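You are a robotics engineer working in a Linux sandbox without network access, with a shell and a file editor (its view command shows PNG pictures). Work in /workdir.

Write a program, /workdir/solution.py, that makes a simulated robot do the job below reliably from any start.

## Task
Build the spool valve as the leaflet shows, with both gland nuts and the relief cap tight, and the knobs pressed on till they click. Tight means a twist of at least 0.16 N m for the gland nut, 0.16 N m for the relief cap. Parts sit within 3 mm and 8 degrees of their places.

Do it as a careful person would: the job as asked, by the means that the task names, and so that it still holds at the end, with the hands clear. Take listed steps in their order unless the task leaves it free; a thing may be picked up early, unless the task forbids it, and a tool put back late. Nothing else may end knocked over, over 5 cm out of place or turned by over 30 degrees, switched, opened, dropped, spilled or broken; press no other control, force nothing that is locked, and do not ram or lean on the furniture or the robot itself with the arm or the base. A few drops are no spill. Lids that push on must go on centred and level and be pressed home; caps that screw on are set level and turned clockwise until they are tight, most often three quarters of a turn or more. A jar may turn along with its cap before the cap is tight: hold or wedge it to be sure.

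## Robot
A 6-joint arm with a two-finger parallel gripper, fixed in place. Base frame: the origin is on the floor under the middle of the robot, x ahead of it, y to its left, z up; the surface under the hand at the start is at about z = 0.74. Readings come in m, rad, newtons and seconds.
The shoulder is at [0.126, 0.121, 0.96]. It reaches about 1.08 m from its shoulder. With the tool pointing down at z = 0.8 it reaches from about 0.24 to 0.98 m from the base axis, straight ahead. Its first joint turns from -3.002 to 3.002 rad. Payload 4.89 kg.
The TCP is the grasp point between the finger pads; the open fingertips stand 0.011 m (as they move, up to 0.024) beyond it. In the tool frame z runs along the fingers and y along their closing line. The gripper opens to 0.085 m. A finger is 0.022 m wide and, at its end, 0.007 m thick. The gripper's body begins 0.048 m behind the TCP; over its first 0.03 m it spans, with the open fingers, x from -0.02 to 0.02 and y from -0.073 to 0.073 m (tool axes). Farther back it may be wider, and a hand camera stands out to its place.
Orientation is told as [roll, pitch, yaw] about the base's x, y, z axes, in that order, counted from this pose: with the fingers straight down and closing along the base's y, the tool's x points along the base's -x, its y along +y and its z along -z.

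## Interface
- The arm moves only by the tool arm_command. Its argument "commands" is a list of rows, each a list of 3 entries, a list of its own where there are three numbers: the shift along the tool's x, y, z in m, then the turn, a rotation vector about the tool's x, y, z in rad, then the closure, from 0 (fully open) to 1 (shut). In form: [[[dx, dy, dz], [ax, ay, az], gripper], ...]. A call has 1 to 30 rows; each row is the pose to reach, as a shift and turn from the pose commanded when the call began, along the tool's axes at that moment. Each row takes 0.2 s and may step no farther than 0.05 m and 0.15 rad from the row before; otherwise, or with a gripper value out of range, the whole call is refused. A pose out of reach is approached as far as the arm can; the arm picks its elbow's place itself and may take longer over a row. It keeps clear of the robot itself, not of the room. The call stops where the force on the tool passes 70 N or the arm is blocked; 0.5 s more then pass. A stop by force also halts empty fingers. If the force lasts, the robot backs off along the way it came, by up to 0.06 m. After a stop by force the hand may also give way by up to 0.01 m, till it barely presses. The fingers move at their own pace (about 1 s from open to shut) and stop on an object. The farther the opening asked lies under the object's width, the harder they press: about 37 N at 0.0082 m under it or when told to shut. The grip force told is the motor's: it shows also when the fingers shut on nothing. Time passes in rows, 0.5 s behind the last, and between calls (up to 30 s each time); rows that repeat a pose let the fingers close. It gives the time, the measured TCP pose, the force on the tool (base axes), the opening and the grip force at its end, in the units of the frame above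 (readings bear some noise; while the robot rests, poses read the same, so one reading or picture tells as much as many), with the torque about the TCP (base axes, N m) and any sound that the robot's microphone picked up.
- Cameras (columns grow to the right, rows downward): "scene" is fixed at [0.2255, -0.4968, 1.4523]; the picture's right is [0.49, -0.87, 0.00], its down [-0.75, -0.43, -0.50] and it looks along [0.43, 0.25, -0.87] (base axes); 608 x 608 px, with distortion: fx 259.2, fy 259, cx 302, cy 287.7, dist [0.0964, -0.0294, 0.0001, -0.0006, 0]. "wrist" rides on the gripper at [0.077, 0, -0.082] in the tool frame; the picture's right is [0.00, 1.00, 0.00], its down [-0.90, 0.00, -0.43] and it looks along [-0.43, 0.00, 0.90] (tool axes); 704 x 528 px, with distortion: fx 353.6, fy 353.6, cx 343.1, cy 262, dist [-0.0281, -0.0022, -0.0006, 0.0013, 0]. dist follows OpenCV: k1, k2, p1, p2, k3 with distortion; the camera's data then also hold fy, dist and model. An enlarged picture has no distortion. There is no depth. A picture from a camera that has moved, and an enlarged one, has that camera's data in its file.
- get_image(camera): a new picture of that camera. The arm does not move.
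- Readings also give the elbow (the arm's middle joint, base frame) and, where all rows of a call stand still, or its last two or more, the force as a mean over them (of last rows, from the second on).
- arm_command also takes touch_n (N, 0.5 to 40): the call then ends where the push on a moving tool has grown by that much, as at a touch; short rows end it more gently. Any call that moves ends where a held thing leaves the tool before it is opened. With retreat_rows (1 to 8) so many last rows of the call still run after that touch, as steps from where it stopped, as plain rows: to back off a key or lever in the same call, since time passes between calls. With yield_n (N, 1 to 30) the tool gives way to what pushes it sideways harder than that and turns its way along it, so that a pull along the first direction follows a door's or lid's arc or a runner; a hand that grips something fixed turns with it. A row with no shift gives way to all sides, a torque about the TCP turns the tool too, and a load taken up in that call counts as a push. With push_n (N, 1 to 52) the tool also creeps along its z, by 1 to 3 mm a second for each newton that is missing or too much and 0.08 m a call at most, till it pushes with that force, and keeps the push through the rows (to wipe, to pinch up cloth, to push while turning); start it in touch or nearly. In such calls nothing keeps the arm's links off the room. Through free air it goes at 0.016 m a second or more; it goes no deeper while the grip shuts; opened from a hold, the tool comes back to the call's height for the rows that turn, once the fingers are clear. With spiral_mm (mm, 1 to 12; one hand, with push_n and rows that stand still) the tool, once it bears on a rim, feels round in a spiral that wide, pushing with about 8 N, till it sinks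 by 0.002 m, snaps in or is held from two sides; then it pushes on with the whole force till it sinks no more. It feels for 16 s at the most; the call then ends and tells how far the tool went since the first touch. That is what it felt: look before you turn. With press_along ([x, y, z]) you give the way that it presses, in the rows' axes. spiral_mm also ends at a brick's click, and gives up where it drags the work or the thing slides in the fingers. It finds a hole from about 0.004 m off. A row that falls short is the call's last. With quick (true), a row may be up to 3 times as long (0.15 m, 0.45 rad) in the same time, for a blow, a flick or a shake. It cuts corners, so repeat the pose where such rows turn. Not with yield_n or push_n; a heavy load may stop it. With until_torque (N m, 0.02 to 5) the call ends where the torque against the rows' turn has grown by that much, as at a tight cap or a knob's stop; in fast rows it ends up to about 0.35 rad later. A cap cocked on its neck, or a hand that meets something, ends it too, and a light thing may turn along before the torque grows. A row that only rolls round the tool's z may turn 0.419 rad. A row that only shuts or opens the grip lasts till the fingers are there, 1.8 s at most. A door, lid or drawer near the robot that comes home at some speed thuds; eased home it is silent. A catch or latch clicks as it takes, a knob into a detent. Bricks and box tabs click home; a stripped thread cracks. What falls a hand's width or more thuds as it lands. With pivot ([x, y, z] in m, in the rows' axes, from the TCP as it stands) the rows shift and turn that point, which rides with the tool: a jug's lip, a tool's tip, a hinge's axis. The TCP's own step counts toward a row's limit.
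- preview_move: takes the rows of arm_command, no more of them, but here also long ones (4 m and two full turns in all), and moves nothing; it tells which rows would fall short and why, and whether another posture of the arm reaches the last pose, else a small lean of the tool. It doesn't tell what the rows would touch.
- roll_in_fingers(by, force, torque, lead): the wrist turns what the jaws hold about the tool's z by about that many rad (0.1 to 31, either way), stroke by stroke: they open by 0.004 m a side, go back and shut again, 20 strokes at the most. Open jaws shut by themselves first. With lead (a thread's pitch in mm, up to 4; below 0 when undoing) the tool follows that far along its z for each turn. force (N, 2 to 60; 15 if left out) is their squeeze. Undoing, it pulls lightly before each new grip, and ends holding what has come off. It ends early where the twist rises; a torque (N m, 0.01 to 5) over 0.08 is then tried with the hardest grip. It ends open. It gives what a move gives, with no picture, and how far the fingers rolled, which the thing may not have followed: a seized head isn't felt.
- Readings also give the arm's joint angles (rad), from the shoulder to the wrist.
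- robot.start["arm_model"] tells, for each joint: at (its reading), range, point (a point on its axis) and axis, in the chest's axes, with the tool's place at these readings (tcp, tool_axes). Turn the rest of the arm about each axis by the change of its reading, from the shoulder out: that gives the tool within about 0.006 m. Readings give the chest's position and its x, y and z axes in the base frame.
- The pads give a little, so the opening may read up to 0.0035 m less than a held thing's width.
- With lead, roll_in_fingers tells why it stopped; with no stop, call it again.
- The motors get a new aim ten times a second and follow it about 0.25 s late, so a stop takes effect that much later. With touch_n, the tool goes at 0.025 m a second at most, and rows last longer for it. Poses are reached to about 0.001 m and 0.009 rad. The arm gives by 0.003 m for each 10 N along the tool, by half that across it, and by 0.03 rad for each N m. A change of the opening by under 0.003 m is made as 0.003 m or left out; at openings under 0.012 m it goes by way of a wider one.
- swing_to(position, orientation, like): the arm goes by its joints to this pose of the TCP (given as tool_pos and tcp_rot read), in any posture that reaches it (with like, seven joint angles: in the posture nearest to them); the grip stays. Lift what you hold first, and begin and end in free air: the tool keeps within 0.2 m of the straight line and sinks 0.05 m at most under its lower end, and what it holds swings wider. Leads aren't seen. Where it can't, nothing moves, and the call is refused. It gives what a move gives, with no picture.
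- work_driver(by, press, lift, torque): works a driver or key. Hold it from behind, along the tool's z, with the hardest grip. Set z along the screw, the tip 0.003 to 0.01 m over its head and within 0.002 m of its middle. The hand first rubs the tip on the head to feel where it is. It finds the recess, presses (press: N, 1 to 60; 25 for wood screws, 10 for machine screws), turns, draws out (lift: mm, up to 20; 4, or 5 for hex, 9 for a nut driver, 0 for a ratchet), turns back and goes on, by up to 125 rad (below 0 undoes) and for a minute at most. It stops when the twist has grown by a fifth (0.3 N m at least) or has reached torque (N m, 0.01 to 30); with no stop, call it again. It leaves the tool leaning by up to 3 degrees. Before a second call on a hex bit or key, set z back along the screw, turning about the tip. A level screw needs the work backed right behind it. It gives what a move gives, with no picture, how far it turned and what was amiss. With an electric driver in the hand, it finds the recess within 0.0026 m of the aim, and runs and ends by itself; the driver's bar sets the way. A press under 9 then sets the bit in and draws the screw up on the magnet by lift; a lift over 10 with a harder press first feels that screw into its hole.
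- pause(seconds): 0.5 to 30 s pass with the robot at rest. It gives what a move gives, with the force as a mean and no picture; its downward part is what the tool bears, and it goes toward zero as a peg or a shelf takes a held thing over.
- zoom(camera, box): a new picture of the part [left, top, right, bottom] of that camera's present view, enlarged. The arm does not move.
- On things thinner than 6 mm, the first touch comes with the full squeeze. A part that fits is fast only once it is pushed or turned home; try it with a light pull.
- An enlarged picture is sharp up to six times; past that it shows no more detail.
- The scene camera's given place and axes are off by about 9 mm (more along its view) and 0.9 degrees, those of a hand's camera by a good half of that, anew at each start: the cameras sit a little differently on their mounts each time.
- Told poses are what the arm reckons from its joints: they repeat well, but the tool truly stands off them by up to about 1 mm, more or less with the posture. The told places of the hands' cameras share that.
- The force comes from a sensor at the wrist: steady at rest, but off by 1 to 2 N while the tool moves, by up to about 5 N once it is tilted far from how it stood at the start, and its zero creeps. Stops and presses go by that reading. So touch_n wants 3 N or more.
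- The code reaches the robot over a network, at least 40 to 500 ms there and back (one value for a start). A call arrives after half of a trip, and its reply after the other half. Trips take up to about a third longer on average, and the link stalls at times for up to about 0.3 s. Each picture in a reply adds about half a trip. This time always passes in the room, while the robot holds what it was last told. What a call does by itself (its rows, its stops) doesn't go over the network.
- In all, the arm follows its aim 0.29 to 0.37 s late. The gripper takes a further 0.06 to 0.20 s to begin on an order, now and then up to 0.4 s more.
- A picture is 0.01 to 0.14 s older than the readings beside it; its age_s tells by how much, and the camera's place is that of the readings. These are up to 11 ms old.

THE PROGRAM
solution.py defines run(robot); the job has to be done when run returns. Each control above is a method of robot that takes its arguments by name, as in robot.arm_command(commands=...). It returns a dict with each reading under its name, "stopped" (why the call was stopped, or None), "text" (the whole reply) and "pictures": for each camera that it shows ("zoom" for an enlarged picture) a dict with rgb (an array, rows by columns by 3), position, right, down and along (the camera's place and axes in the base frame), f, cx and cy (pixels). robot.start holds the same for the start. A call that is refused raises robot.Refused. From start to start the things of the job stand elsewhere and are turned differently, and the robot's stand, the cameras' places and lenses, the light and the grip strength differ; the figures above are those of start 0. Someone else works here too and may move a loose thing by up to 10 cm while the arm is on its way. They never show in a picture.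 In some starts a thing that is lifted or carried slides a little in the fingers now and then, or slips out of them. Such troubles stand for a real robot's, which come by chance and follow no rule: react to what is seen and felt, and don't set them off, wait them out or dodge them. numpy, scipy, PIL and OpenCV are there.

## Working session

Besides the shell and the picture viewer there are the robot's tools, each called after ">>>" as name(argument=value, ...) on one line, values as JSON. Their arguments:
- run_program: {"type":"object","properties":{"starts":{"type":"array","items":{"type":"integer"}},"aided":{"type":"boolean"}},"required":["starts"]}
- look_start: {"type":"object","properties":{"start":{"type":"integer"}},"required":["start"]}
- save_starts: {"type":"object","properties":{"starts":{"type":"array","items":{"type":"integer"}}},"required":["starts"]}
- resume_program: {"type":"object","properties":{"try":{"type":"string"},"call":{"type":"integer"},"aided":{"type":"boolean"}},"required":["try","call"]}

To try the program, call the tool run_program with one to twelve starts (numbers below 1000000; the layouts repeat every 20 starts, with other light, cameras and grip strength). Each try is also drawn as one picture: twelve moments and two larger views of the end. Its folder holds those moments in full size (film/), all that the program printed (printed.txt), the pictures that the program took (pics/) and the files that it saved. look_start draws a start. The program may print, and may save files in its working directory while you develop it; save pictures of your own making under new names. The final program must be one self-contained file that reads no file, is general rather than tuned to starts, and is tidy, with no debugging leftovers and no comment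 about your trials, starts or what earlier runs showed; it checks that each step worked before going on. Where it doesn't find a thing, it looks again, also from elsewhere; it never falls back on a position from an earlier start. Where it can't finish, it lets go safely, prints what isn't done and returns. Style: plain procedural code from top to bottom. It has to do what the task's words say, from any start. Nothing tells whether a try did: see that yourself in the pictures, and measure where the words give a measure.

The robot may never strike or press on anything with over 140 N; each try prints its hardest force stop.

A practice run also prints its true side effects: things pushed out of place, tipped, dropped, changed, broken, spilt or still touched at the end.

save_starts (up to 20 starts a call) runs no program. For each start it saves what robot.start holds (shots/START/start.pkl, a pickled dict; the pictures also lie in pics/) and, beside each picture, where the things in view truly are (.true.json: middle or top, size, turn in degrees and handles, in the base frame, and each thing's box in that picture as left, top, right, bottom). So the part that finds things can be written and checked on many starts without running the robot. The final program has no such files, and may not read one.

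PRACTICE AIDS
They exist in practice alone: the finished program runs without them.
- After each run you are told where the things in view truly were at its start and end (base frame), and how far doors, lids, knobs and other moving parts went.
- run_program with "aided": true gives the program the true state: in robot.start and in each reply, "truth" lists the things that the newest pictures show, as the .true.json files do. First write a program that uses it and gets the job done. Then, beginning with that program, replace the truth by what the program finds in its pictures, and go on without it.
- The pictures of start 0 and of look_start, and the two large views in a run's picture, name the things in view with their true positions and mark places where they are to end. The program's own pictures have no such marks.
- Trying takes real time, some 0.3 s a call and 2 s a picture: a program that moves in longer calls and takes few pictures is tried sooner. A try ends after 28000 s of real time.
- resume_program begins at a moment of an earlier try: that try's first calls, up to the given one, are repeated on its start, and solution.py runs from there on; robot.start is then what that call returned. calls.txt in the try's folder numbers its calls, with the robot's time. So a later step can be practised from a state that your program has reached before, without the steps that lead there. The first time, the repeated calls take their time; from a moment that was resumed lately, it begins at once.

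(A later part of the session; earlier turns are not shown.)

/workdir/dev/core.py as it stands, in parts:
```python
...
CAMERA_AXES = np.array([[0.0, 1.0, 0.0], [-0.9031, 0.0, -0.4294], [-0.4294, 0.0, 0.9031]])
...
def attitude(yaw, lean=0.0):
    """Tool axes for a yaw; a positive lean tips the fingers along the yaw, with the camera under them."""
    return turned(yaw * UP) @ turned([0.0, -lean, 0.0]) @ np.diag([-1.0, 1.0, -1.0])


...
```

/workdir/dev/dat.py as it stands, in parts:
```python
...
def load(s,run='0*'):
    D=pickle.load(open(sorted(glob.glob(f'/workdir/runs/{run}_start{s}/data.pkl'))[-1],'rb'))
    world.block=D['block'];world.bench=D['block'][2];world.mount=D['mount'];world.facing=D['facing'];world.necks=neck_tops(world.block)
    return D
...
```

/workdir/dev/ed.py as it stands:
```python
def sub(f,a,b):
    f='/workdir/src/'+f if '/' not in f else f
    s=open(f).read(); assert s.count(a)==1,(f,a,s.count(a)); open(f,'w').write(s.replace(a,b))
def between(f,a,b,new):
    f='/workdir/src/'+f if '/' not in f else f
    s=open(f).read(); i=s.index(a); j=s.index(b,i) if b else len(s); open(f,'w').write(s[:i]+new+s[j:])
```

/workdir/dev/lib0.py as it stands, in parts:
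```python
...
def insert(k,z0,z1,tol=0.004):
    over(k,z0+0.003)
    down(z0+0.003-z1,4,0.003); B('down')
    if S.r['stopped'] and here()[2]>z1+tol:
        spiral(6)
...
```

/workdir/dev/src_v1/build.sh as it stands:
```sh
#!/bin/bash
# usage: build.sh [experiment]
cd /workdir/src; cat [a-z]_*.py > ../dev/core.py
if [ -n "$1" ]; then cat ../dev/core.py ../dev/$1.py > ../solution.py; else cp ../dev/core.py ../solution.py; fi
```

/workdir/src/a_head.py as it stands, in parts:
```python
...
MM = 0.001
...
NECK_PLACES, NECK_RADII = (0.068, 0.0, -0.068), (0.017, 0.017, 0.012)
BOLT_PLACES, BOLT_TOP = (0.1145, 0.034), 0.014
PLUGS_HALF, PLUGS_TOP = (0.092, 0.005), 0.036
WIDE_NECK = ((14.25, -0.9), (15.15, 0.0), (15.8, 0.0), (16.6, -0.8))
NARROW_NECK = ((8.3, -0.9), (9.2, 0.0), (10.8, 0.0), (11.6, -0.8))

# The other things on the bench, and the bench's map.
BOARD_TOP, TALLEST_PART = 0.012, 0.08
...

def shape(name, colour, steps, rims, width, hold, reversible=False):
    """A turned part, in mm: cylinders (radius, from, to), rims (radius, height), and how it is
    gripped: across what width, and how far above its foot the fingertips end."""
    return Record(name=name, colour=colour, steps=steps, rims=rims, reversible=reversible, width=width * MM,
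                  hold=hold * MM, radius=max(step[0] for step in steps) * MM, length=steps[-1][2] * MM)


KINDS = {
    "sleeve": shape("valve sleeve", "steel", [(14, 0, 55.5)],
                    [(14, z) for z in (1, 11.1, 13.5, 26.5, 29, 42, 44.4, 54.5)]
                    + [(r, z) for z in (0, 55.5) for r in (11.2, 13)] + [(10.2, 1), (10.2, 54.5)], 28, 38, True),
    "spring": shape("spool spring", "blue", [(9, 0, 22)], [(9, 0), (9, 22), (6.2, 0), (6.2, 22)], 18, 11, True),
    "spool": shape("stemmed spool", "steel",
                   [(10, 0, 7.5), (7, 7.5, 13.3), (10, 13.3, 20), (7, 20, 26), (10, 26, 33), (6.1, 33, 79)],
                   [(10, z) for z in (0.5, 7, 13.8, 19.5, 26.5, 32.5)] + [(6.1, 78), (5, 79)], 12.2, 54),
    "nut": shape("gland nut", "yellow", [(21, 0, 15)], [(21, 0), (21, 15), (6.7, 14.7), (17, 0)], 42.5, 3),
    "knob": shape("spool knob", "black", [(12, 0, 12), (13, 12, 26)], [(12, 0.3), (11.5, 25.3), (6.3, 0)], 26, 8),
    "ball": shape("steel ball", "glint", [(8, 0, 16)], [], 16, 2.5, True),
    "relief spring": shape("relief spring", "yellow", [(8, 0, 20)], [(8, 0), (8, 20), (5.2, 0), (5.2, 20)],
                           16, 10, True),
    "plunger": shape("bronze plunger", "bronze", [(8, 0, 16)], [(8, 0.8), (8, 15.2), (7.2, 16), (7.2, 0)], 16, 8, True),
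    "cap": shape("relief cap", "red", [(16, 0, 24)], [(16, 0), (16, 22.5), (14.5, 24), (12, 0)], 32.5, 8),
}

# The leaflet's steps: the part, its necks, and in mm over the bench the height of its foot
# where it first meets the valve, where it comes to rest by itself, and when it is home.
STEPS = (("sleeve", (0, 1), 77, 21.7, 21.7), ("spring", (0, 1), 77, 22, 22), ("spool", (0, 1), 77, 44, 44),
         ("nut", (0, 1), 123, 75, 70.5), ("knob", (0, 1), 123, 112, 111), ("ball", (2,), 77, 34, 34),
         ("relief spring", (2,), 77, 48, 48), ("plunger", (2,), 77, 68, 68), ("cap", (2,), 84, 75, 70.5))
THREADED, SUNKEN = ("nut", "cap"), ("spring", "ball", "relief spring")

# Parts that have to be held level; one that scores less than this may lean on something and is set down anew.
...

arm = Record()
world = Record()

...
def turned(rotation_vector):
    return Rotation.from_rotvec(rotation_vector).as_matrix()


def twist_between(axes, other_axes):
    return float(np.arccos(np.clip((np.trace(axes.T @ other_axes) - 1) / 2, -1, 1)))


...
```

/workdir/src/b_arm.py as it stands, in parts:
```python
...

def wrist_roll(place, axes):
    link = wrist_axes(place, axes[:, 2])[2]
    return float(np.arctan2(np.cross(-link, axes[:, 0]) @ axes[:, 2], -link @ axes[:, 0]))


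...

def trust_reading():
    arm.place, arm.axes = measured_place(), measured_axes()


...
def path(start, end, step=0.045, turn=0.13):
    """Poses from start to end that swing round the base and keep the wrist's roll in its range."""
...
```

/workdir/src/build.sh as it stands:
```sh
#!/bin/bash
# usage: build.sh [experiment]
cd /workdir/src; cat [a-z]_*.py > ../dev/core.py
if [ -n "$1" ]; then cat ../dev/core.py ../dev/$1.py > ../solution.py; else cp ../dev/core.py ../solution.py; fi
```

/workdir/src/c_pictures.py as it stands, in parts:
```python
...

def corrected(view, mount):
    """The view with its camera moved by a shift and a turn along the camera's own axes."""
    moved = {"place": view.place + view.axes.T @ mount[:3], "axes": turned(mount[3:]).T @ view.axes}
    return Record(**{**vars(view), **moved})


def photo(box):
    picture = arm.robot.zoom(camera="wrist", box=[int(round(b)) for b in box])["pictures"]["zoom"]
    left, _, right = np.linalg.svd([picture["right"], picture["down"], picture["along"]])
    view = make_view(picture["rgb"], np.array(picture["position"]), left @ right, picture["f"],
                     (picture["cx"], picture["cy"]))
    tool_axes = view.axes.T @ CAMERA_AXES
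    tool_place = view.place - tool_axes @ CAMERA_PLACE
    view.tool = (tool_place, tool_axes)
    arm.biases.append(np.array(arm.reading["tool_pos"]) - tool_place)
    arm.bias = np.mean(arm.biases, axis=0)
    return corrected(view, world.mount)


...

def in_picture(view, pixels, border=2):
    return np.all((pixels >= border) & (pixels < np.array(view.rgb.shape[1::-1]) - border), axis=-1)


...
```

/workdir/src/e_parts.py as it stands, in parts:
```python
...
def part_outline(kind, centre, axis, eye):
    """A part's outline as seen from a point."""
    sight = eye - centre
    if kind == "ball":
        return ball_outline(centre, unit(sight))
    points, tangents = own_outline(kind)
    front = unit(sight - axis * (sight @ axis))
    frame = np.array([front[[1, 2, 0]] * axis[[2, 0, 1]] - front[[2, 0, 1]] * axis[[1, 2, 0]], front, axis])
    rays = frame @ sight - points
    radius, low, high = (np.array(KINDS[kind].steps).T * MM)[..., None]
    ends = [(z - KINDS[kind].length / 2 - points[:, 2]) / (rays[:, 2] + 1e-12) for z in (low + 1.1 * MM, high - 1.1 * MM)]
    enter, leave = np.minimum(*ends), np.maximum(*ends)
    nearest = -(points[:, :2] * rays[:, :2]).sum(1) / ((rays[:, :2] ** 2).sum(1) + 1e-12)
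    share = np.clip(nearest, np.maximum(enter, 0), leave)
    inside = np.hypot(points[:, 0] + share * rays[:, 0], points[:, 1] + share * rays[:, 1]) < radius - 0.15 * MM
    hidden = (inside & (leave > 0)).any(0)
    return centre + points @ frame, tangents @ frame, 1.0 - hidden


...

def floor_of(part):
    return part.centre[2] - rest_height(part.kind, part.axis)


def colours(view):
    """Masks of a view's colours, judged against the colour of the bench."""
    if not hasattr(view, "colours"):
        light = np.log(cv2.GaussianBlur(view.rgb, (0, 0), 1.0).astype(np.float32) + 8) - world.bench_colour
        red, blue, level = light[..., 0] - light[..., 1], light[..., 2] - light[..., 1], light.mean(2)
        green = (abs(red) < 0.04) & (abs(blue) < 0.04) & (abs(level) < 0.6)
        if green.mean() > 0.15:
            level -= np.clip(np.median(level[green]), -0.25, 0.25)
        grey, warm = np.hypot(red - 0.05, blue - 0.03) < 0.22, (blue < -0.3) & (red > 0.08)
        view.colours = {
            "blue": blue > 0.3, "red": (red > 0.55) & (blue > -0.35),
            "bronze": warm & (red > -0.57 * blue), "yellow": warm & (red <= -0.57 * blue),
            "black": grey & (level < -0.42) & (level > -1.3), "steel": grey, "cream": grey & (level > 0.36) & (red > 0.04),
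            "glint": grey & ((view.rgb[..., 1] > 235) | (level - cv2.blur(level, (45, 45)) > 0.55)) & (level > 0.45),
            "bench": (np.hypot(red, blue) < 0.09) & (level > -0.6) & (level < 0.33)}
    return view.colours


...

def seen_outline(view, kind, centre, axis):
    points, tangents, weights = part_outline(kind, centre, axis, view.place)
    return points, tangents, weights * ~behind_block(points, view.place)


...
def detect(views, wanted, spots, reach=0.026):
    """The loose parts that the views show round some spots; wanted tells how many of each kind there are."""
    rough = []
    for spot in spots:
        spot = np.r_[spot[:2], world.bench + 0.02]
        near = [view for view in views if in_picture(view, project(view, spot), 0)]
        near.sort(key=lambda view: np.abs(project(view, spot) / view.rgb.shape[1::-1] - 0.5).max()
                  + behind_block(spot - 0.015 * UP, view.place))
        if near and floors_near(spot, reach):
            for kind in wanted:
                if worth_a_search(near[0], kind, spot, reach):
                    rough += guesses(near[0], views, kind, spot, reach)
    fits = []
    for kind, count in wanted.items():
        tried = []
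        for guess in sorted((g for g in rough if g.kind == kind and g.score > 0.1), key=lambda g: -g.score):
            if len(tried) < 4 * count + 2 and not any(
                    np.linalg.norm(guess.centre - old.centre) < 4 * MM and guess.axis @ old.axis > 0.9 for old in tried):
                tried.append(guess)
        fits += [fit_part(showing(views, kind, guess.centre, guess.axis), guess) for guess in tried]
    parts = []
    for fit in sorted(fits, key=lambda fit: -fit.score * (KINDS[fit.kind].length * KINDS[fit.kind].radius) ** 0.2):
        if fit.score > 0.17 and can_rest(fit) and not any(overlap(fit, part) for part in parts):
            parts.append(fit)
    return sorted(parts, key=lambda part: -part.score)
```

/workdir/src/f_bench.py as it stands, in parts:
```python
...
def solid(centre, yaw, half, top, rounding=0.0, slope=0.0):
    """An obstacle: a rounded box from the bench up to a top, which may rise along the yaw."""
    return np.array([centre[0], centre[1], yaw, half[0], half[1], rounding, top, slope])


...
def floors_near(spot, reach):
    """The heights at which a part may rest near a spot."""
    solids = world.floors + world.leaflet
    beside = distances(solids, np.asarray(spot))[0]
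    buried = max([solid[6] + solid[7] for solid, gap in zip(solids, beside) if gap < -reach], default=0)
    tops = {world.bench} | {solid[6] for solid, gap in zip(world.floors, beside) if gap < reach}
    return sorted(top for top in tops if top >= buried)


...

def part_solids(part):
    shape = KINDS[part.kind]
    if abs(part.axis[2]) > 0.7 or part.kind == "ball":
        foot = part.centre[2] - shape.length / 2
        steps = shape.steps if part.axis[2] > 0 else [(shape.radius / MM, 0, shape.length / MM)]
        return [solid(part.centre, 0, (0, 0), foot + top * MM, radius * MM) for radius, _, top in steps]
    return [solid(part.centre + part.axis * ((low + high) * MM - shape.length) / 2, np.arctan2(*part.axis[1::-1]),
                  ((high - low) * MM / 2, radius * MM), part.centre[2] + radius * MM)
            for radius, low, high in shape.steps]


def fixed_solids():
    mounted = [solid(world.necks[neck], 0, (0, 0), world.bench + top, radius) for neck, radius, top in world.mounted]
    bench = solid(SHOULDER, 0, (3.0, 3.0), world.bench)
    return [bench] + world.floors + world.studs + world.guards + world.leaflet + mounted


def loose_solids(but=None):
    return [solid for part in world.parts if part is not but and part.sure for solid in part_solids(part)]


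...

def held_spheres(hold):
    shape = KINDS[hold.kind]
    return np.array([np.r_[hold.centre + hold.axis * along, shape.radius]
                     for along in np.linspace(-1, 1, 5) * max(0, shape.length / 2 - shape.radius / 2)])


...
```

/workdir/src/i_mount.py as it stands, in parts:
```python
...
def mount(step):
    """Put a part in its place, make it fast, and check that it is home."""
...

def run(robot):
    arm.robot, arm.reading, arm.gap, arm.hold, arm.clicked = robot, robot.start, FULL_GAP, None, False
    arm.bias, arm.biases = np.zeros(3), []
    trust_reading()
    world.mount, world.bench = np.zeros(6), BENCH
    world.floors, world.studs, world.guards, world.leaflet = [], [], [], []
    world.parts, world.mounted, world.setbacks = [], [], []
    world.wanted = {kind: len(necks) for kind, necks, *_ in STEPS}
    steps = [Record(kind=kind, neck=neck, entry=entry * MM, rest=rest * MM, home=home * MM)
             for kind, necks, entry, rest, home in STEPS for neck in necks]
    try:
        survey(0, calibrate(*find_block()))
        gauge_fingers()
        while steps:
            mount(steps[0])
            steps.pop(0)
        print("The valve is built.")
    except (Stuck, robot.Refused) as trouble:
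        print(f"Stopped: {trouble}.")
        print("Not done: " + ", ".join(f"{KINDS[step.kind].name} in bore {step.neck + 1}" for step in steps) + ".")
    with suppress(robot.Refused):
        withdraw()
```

View /workdir/pics/k13.png

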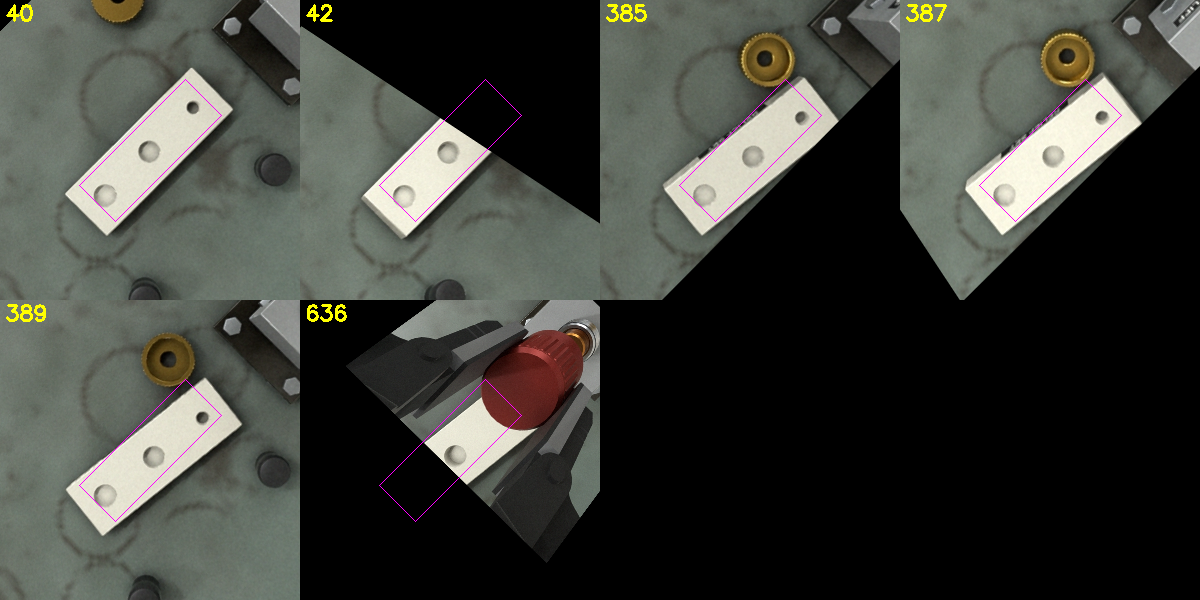

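```bash
cd /workdir; src/build.sh; cd dev && python - <<'EOF'
from core import *
import pickle,glob
for f in sorted(glob.glob('/workdir/shots/*/start.pkl'),key=lambda f:int(f.split('/')[-2]))[:40]:
    s=pickle.load(open(f,'rb')); w=s['pictures']['wrist']
    A=Rotation.from_euler('xyz',s['tcp_rot']).as_matrix()@attitude(0.)
    p=A.T@(np.array(w['position'])-s['tool_pos']); ax=np.array([w['right'],w['down'],w['along']])@A
    print(f.split('/')[-2],np.round(p*1000,1),np.round(abs(ax-CAMERA_AXES).max(),4),round(w['f'],1),w['rgb'].shape,s['chest position'],np.round(s['tool_pos'],3),np.round(s['tcp_rot'],2))
EOF
cd /workdir; grep -h calibrated runs/024_*/log.txt | cut -c1-170; awk 'length>120{print FILENAME": "FNR": "length}' src/*.py
python - <<'EOF'
import ast,re
src=open('/workdir/solution.py').read(); t=ast.parse(src)
names=[]
for n in t.body:
    if isinstance(n,(ast.FunctionDef,ast.ClassDef)): names.append(n.name)
    elif isinstance(n,ast.Assign): names+=[x.id for tt in n.targets for x in ast.walk(tt) if isinstance(x,ast.Name)]
    elif isinstance(n,(ast.Import,ast.ImportFrom)): names+=[a.asname or a.name for a in n.names]
loads=[x.id for x in ast.walk(t) if isinstance(x,ast.Name) and isinstance(x.ctx,ast.Load)]
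print('unused',[n for n in names if n not in loads])
for f in ast.walk(t):
    if isinstance(f,ast.FunctionDef):
        st={x.id for x in ast.walk(f) if isinstance(x,ast.Name) and isinstance(x.ctx,ast.Store)}|{a.arg for a in f.args.args}
        ld={x.id for x in ast.walk(f) if isinstance(x,ast.Name) and isinstance(x.ctx,ast.Load)}
        u=st-ld-{'_'}; sh=st&set(names)
        if u or sh: print(f.name,'unused',u,'shadows',sh)
print('no doc',[n.name for n in t.body if isinstance(n,ast.FunctionDef) and not ast.get_docstring(n)])
EOF
```

```text
0 [ 76.9  -1.2 -81.8] 0.0005 353.6 (528, 704, 3) [0.0001, 0.0, 0.96] [ 0.549 -0.113  1.108] [0. 0. 0.]
1 [ 77.7   0.3 -81.8] 0.0022 353.6 (528, 704, 3) [-0.0, 0.0002, 0.96] [ 0.134 -0.434  1.092] [0. 0. 0.]
2 [ 77.    0.7 -81.7] 0.002 353.6 (528, 704, 3) [0.0, -0.0002, 0.96] [ 0.559 -0.291  1.03 ] [0. 0. 0.]
3 [ 76.6  -0.6 -81.4] 0.0017 353.6 (528, 704, 3) [-0.0002, 0.0, 0.9602] [ 0.56  -0.026  1.096] [0. 0. 0.]
4 [ 76.3  -0.4 -81.7] 0.0028 353.6 (528, 704, 3) [-0.0003, 0.0001, 0.9601] [ 0.327 -0.501  1.073] [0. 0. 0.]
5 [ 76.6   0.7 -81.6] 0.001 353.6 (528, 704, 3) [0.0, -0.0, 0.9599] [ 1.00e-03 -5.61e-01  1.08e+00] [-0.  0.  0.]
6 [ 76.8   1.2 -81.3] 0.0011 353.6 (528, 704, 3) [-0.0002, 0.0, 0.96] [ 0.473 -0.142  1.018] [0. 0. 0.]
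7 [ 76.4  -0.7 -81.9] 0.0011 353.6 (528, 704, 3) [-0.0001, -0.0, 0.9599] [ 0.39  -0.396  1.013] [0. 0. 0.]
8 [ 77.2  -0.7 -81.6] 0.0013 353.6 (528, 704, 3) [-0.0, -0.0001, 0.96] [0.454 0.295 1.037] [0. 0. 0.]
9 [ 76.1   0.  -81.6] 0.0009 353.6 (528, 704, 3) [0.0001, -0.0001, 0.9599] [0.542 0.15  1.113] [0. 0. 0.]
10 [ 79.    0.5 -81.1] 0.0019 353.6 (528, 704, 3) [0.0001, -0.0001, 0.96] [ 0.168 -0.444  1.051] [0. 0. 0.]
11 [ 77.    0.6 -81.7] 0.0015 353.6 (528, 704, 3) [-0.0001, 0.0003, 0.96] [ 0.552 -0.284  1.077] [0. 0. 0.]
12 [ 76.6   0.6 -81.5] 0.0005 353.6 (528, 704, 3) [0.0001, -0.0001, 0.96] [0.632 0.083 1.009] [0. 0. 0.]
13 [ 77.6   0.4 -81.6] 0.0011 353.6 (528, 704, 3) [-0.0001, 0.0, 0.9602] [ 0.11  -0.55   1.109] [-0.  0.  0.]
14 [ 77.4  -0.6 -81.4] 0.002 353.6 (528, 704, 3) [0.0, 0.0001, 0.9599] [0.549 0.118 1.021] [-0.  0. -0.]
15 [ 77.3   0.2 -81.6] 0.0009 353.6 (528, 704, 3) [0.0001, 0.0001, 0.96] [ 0.518 -0.21   1.08 ] [ 0. -0.  0.]
16 [ 77.1   0.3 -81.6] 0.0012 353.6 (528, 704, 3) [0.0, 0.0, 0.9601] [ 0.593 -0.25   1.06 ] [-0.  0.  0.]
17 [ 76.4   0.1 -81.6] 0.0024 353.6 (528, 704, 3) [0.0, -0.0, 0.9599] [ 0.513 -0.106  1.073] [ 0. -0.  0.]
18 [ 76.9  -0.5 -81.4] 0.0021 353.6 (528, 704, 3) [-0.0, -0.0002, 0.9601] [0.561 0.002 1.08 ] [0. 0. 0.]
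19 [ 77.5  -0.1 -81.9] 0.0005 353.6 (528, 704, 3) [-0.0, -0.0001, 0.96] [ 0.127 -0.418  1.045] [0. 0. 0.]
[22 0]  calibrated [ 0.6113 -0.4002  0.7397  0.7849] [ 0.0039  0.005  -0.0128  0.0134 -0.0046  0.0084] bias (0.2 1.0 1.5) 10
[24 0]  calibrated [0.666  0.0494 0.7408 1.5686] [ 0.0026  0.0016 -0.0022  0.0015 -0.0021  0.0008] bias (-0.9 0.0 0.1) 10
[20 0]  calibrated [ 0.6823 -0.3993  0.7405  0.7815] [ 0.0033 -0.0023  0.0054 -0.0007 -0.007   0.0012] bias (-0.1 0.6 0.4) 9
[22 0]  calibrated [ 0.6461 -0.3646  0.741   0.7807] [-0.0012 -0.005   0.0098 -0.0124  0.0031 -0.0137] bias (0.9 0.3 0.2) 10
[20 0]  calibrated [ 0.6121 -0.4689  0.7412  0.7886] [-0.0002 -0.0038  0.0049 -0.009   0.0053  0.0013] bias (0.1 -0.5 0.4) 9
[22 0]  calibrated [ 0.5054 -0.5063  0.7415  0.7846] [ 0.0058  0.0013 -0.0012 -0.0066 -0.0011 -0.0005] bias (0.2 0.6 0.2) 10
[22 0]  calibrated [ 0.611  -0.3997  0.7407  0.7873] [ 0.002  -0.0034  0.0006  0.0057  0.0065 -0.0009] bias (0.5 0.4 0.3) 10
[20 0]  calibrated [ 0.6474 -0.434   0.7405  0.7778] [-0.0033  0.0011  0.0045  0.0046 -0.0017  0.0036] bias (0.1 -0.7 0.3) 9
[24 0]  calibrated [0.7176 0.1514 0.7407 2.3549] [-0.0039  0.002   0.0061 -0.0026 -0.0017  0.0011] bias (-0.2 0.6 0.3) 10
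[20 0]  calibrated [ 0.6465 -0.4339  0.7414  0.7857] [ 0.0001  0.0001  0.0015  0.0103 -0.0026  0.0029] bias (0.7 -0.1 0.1) 9
src/e_parts.py: 33: 122
src/e_parts.py: 83: 123
src/e_parts.py: 248: 121
unused ['run']
corrected unused set() shadows {'mount'}
in_picture unused set() shadows {'border'}
own_outline unused set() shadows {'shape'}
part_outline unused set() shadows {'enter'}
spine unused set() shadows {'shape'}
rest_height unused set() shadows {'shape'}
floors_near unused set() shadows {'solid'}
part_solids unused set() shadows {'shape'}
loose_solids unused set() shadows {'solid'}
held_spheres unused set() shadows {'shape'}
grasp_options unused set() shadows {'shape'}
bite unused set() shadows {'shape'}
screw_on unused set() shadows {'shape'}
seen_in_bore unused set() shadows {'shape'}
mount unused set() shadows {'shape'}
no doc ['unit', 'heading', 'turned', 'twist_between', 'bearing_of', 'flat_distance', 'wrist_roll', 'measured_place', 'measured_axes', 'trust_reading', 'photo', 'project', 'pixels_per_metre', 'in_picture', 'sample', 'joined', 'ring', 'line', 'rectangle', 'border', 'edge_score', 'neck_outline', 'block_outline', 'floor_of', 'seen_outline', 'map_cells', 'map_points', 'part_solids', 'fixed_solids', 'loose_solids', 'held_spheres', 'foot_of', 'still_held', 'over_neck', 'run']
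```

```bash
cd /workdir && cp -r src dev/src_v2 && python - <<'EOF'
import sys,re; sys.path.insert(0,'dev')
from ed import *
def doc(f,head,text): sub(f,head+'\n',head+'\n    """'+text+'"""\n')
s=open('src/a_head.py').read()
s=s.replace('def shape(name','def turned_part(name').replace(': shape("',': turned_part("')
open('src/a_head.py','w').write(s)
between('a_head.py','KINDS = {','\n# The leaflet','''KINDS = {
    "sleeve": turned_part("valve sleeve", "steel", [(14, 0, 55.5)],
                          [(14, z) for z in (1, 11.1, 13.5, 26.5, 29, 42, 44.4, 54.5)]
                          + [(r, z) for z in (0, 55.5) for r in (11.2, 13)] + [(10.2, 1), (10.2, 54.5)],
                          width=28, hold=38, reversible=True),
    "spring": turned_part("spool spring", "blue", [(9, 0, 22)], [(9, 0), (9, 22), (6.2, 0), (6.2, 22)],
                          width=18, hold=11, reversible=True),
    "spool": turned_part("stemmed spool", "steel",
                         [(10, 0, 7.5), (7, 7.5, 13.3), (10, 13.3, 20), (7, 20, 26), (10, 26, 33), (6.1, 33, 79)],
                         [(10, z) for z in (0.5, 7, 13.8, 19.5, 26.5, 32.5)] + [(6.1, 78), (5, 79)],
                         width=12.2, hold=54),
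    "nut": turned_part("gland nut", "yellow", [(21, 0, 15)], [(21, 0), (21, 15), (6.7, 14.7), (17, 0)],
                       width=42.5, hold=3),
    "knob": turned_part("spool knob", "black", [(12, 0, 12), (13, 12, 26)], [(12, 0.3), (11.5, 25.3), (6.3, 0)],
                        width=26, hold=8),
    "ball": turned_part("steel ball", "glint", [(8, 0, 16)], [], width=16, hold=2.5, reversible=True),
    "relief spring": turned_part("relief spring", "yellow", [(8, 0, 20)], [(8, 0), (8, 20), (5.2, 0), (5.2, 20)],
                                 width=16, hold=10, reversible=True),
    "plunger": turned_part("bronze plunger", "bronze", [(8, 0, 16)], [(8, 0.8), (8, 15.2), (7.2, 16), (7.2, 0)],
                           width=16, hold=8, reversible=True),
    "cap": turned_part("relief cap", "red", [(16, 0, 24)], [(16, 0), (16, 22.5), (14.5, 24), (12, 0)],
                       width=32.5, hold=8),
}
''')
sub('a_head.py','''THREADED, SUNKEN = ("nut", "cap"), ("spring", "ball", "relief spring")
''','''
# Parts that are screwed on, and parts that end below the mouth of their bore.
THREADED, SUNKEN = ("nut", "cap"), ("spring", "ball", "relief spring")
''')
sub('a_head.py','''arm = Record()
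world = Record()''','''# What the program knows of the arm (commanded pose, opening, hold) and of the bench; run() fills both.
arm = Record()
world = Record()''')
sub('a_head.py','''BOLT_PLACES, BOLT_TOP = (0.1145, 0.034), 0.014
PLUGS_HALF, PLUGS_TOP = (0.092, 0.005), 0.036
WIDE_NECK''','''BOLT_PLACES, BOLT_TOP = (0.1145, 0.034), 0.014
PLUGS_HALF, PLUGS_TOP = (0.092, 0.005), 0.036

# The necks' rims: radius and height over the neck's top, in mm.
WIDE_NECK''')
sub('a_head.py','''# The other things on the bench, and the bench's map.''','''# The other things on the bench, how far behind the block the arm may go, and the bench's map.''')
doc('a_head.py','def twist_between(axes, other_axes):','The angle of the turn that takes one set of axes to the other.')
doc('b_arm.py','def wrist_roll(place, axes):',"The last joint's angle, counted from the middle of its range.")
doc('b_arm.py','def trust_reading():','Take the measured pose for the commanded one.')
sub('c_pictures.py','''def corrected(view, mount):
    """The view with its camera moved by a shift and a turn along the camera's own axes."""
    moved = {"place": view.place + view.axes.T @ mount[:3], "axes": turned(mount[3:]).T @ view.axes}''','''def corrected(view, error):
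    """The view with its camera moved by a shift and a turn along the camera's own axes."""
    moved = {"place": view.place + view.axes.T @ error[:3], "axes": turned(error[3:]).T @ view.axes}''')
doc('c_pictures.py','def photo(box):',"An enlarged picture from the wrist camera; the camera's place also tells the offset of the pose readings.")
sub('c_pictures.py','''def in_picture(view, pixels, border=2):
    return np.all((pixels >= border) & (pixels < np.array(view.rgb.shape[1::-1]) - border), axis=-1)''','''def in_picture(view, pixels, margin=2):
    return np.all((pixels >= margin) & (pixels < np.array(view.rgb.shape[1::-1]) - margin), axis=-1)''')
sub('e_parts.py','''    ends = [(z - KINDS[kind].length / 2 - points[:, 2]) / (rays[:, 2] + 1e-12) for z in (low + 1.1 * MM, high - 1.1 * MM)]
    enter, leave = np.minimum(*ends), np.maximum(*ends)''','''    ends = [(z - KINDS[kind].length / 2 - points[:, 2]) / (rays[:, 2] + 1e-12)
            for z in (low + 1.1 * MM, high - 1.1 * MM)]
    reach, leave = np.minimum(*ends), np.maximum(*ends)''')
sub('e_parts.py','np.maximum(enter, 0)','np.maximum(reach, 0)')
sub('e_parts.py','''"""A part's outline as seen from a point."""''','''"""A part's outline as seen from a point; what the part's own cylinders hide weighs nothing."""''')
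sub('e_parts.py','''            "black": grey & (level < -0.42) & (level > -1.3), "steel": grey, "cream": grey & (level > 0.36) & (red > 0.04),
''','''            "black": grey & (level < -0.42) & (level > -1.3), "steel": grey,
            "cream": grey & (level > 0.36) & (red > 0.04),
''')
sub('e_parts.py','''            if len(tried) < 4 * count + 2 and not any(
                    np.linalg.norm(guess.centre - old.centre) < 4 * MM and guess.axis @ old.axis > 0.9 for old in tried):
''','''            again = any(np.linalg.norm(guess.centre - old.centre) < 4 * MM and guess.axis @ old.axis > 0.9
                        for old in tried)
            if len(tried) < 4 * count + 2 and not again:
''')
doc('e_parts.py','def floor_of(part):','The height of what a part rests on.')
doc('e_parts.py','def seen_outline(view, kind, centre, axis):',"A part's outline without what the block hides.")
sub('f_bench.py','''    buried = max([solid[6] + solid[7] for solid, gap in zip(solids, beside) if gap < -reach], default=0)
    tops = {world.bench} | {solid[6] for solid, gap in zip(world.floors, beside) if gap < reach}''','''    buried = max([top + slope for (*_, top, slope), gap in zip(solids, beside) if gap < -reach], default=0)
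    tops = {world.bench} | {top for (*_, top, _), gap in zip(world.floors, beside) if gap < reach}''')
sub('f_bench.py','return [solid for part in world.parts if part is not but and part.sure for solid in part_solids(part)]','return [piece for part in world.parts if part is not but and part.sure for piece in part_solids(part)]')
doc('f_bench.py','def part_solids(part):','A loose part as obstacles, one for each of its cylinders.')
doc('f_bench.py','def fixed_solids():','All obstacles but the loose parts, with the bench first.')
doc('f_bench.py','def held_spheres(hold):','Spheres in the tool frame that wrap the held part.')
doc('i_mount.py','def run(robot):',"Find the block and the parts, then do the leaflet's steps in their order.")
EOF
src/build.sh; awk 'length>120{print FILENAME": "FNR": "length}' src/*.py; python -c "import ast;ast.parse(open('/workdir/solution.py').read())"; python - <<'EOF'
import sys,importlib.util,numpy as np
def load(n,t):
    m=type(sys)(n); exec(t,m.__dict__); return m
import glob
a=load('a',''.join(open(f).read() for f in sorted(glob.glob('/workdir/dev/src_v2/[a-z]_*.py')))); b=load('b',open('/workdir/solution.py').read())
print(a.KINDS==b.KINDS)
EOF
cd dev && python k4.py 024_start69 | tail -20
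```

```text
True
024_start69 54 relief spring (512 -581 751) 0.82; nut (535 -833 748) 0.79; nut (837 -385 748) 0.76; spring (642 -149 752) 0.74; spring (617 -499 752) 0.73; spool (665 -408 788) 0.73; plunger (334 -720 749) 0.73; cap (507 -677 753) 0.71; knob (577 -601 754) 0.68; spool (908 -170 780) 0.65; sleeve (930 -113 768) 0.58; sleeve (748 -350 768) 0.57; ball (373 -511 749) 0.57; knob (394 -394 754) 0.53
```

>>> run_program(starts=[100,101,102,103,104,105,106,107,108,109,110,111], aided=false)

```text
start 100: the simulator could not run this start; take another

start 101: the simulator could not run this start; take another

start 102: the simulator could not run this start; take another

start 103: the simulator could not run this start; take another

start 104: the simulator could not run this start; take another

start 105: the simulator could not run this start; take another

start 106: the simulator could not run this start; take another

start 107: the simulator could not run this start; take another

start 108: the simulator could not run this start; take another

start 109: the simulator could not run this start; take another

start 110: the simulator could not run this start; take another

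start 111: the simulator could not run this start; take another
```

```bash
cd /workdir && ls runs | tail -5 && df -h . | tail -1 && du -sh runs && wc -l solution.py && cmp solution.py dev/core.py && tail -25 solution.py && python -c "import solution; print(solution.run)"; rm -rf __pycache__
```

```text
025_start107
025_start108
025_start109
025_start110
025_start111
/dev/vda        252G  6.1G   76G   8% /
3.6G	runs
1661 solution.py


def run(robot):
    """Find the block and the parts, then do the leaflet's steps in their order."""
    arm.robot, arm.reading, arm.gap, arm.hold, arm.clicked = robot, robot.start, FULL_GAP, None, False
    arm.bias, arm.biases = np.zeros(3), []
    trust_reading()
    world.mount, world.bench = np.zeros(6), BENCH
    world.floors, world.studs, world.guards, world.leaflet = [], [], [], []
    world.parts, world.mounted, world.setbacks = [], [], []
    world.wanted = {kind: len(necks) for kind, necks, *_ in STEPS}
    steps = [Record(kind=kind, neck=neck, entry=entry * MM, rest=rest * MM, home=home * MM)
             for kind, necks, entry, rest, home in STEPS for neck in necks]
    try:
        survey(0, calibrate(*find_block()))
        gauge_fingers()
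        while steps:
            mount(steps[0])
            steps.pop(0)
        print("The valve is built.")
    except (Stuck, robot.Refused) as trouble:
        print(f"Stopped: {trouble}.")
        print("Not done: " + ", ".join(f"{KINDS[step.kind].name} in bore {step.neck + 1}" for step in steps) + ".")
    with suppress(robot.Refused):
        withdraw()
<function run at 0x7ff87e314860>
```

```bash
cd /workdir && for d in runs/025_start100 runs/025_start105 runs/025_start111; do echo "== $d"; ls -la --time-style=full-iso $d | head; ls $d/pics 2>/dev/null | wc -l; tail -3 $d/calls.txt 2>/dev/null; cat $d/printed.txt 2>/dev/null | tail; done; echo; tail -4 runs/024_start61/calls.txt; grep -n "left the tool" runs/024_start61/calls.txt | head -3; ls runs/024_start61 | grep -v '^v'
```

```text
== runs/025_start100
total 96
drwxr-xr-x  4 agent agent  4096 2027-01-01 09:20:56.080423183 +0000 .
drwxr-xr-x 80 agent agent  4096 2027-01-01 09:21:27.984424529 +0000 ..
drwxr-xr-x  2 agent agent  4096 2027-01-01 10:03:54.861891165 +0000 .link
drwxr-xr-x  2 agent agent  4096 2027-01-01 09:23:14.521562579 +0000 pics
-rw-r--r--  1 agent agent     0 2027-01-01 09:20:56.074192084 +0000 printed.txt
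-rw-r--r--  1 agent agent 79877 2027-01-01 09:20:55.670761455 +0000 solution.py
58
== runs/025_start105
total 96
drwxr-xr-x  4 agent agent  4096 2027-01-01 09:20:21.288421716 +0000 .
drwxr-xr-x 80 agent agent  4096 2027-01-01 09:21:27.984424529 +0000 ..
drwxr-xr-x  2 agent agent  4096 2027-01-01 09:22:39.817162416 +0000 .link
drwxr-xr-x  2 agent agent  4096 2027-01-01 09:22:39.816427559 +0000 pics
-rw-r--r--  1 agent agent     0 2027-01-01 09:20:21.270016740 +0000 printed.txt
-rw-r--r--  1 agent agent 79877 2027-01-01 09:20:20.689831545 +0000 solution.py
58
== runs/025_start111
total 96
drwxr-xr-x  4 agent agent  4096 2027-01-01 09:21:27.540424510 +0000 .
drwxr-xr-x 80 agent agent  4096 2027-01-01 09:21:27.984424529 +0000 ..
drwxr-xr-x  2 agent agent  4096 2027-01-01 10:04:21.239903972 +0000 .link
drwxr-xr-x  2 agent agent  4096 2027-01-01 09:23:57.901465517 +0000 pics
-rw-r--r--  1 agent agent     0 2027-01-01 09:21:27.448455004 +0000 printed.txt
-rw-r--r--  1 agent agent 79877 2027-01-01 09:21:27.073802926 +0000 solution.py
58

716 1433.2 s arm_command
717 1434.4 s arm_command
718 1435.6 s arm_command
719 1436.8 s arm_command
calls.txt
film
film.png
log.txt
pics
printed.txt
solution.py
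```

>>> run_program(starts=[112], aided=false)

```text
start 112: the program ran to its end; ended at 1102 s after 589 calls; force stops 0; side effects: none; picture: runs/026_start112/film.png
truly, at the start (base frame, m): valve sleeve middle [0.642, -0.198, 0.768], turned 52.0 degrees; spool spring middle [0.689, -0.266, 0.749], turned -42.0 degrees; stemmed spool middle [1.001, -0.223, 0.779], turned 33.0 degrees; valve sleeve middle [0.724, -0.445, 0.768], turned -24.0 degrees; spool spring middle [1.014, -0.363, 0.751], turned -82.0 degrees; stemmed spool middle [0.903, -0.294, 0.779], turned -59.0 degrees; steel ball middle [0.366, -0.433, 0.748], turned -18.0 degrees; relief spring middle [0.545, -0.373, 0.75], turned -88.0 degrees; bronze plunger middle [0.578, -0.849, 0.748], turned -89.0 degrees; gland nut middle [0.534, -0.717, 0.747], turned -58.0 degrees; spool knob middle [0.639, -0.561, 0.753], turned 102.0 degrees; gland nut middle [0.688, -0.503, 0.747], turned -20.0 degrees; spool knob middle [0.421, -0.378, 0.753], turned 28.0 degrees; relief cap middle [0.49, -0.428, 0.752], turned 163.0 degrees; spool board middle [0.817, -0.244, 0.746], turned -135.0 degrees
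truly, at the end (base frame, m): bronze plunger middle [0.564, -0.448, 0.816], turned -153.0 degrees; gland nut middle [0.612, -0.399, 0.818], turned 129.0 degrees; spool knob middle [0.66, -0.352, 0.864], turned -78.0 degrees; gland nut middle [0.66, -0.351, 0.818], turned 165.0 degrees; spool knob middle [0.612, -0.4, 0.864], turned -152.0 degrees; relief cap middle [0.564, -0.447, 0.822], turned 77.0 degrees; relief board middle [0.441, -0.556, 0.746], turned -135.0 degrees; leaflet middle [0.856, -0.576, 0.873], turned -138.0 degrees; spool board middle [0.817, -0.244, 0.746], turned -135.0 degrees
The valve is built.
```

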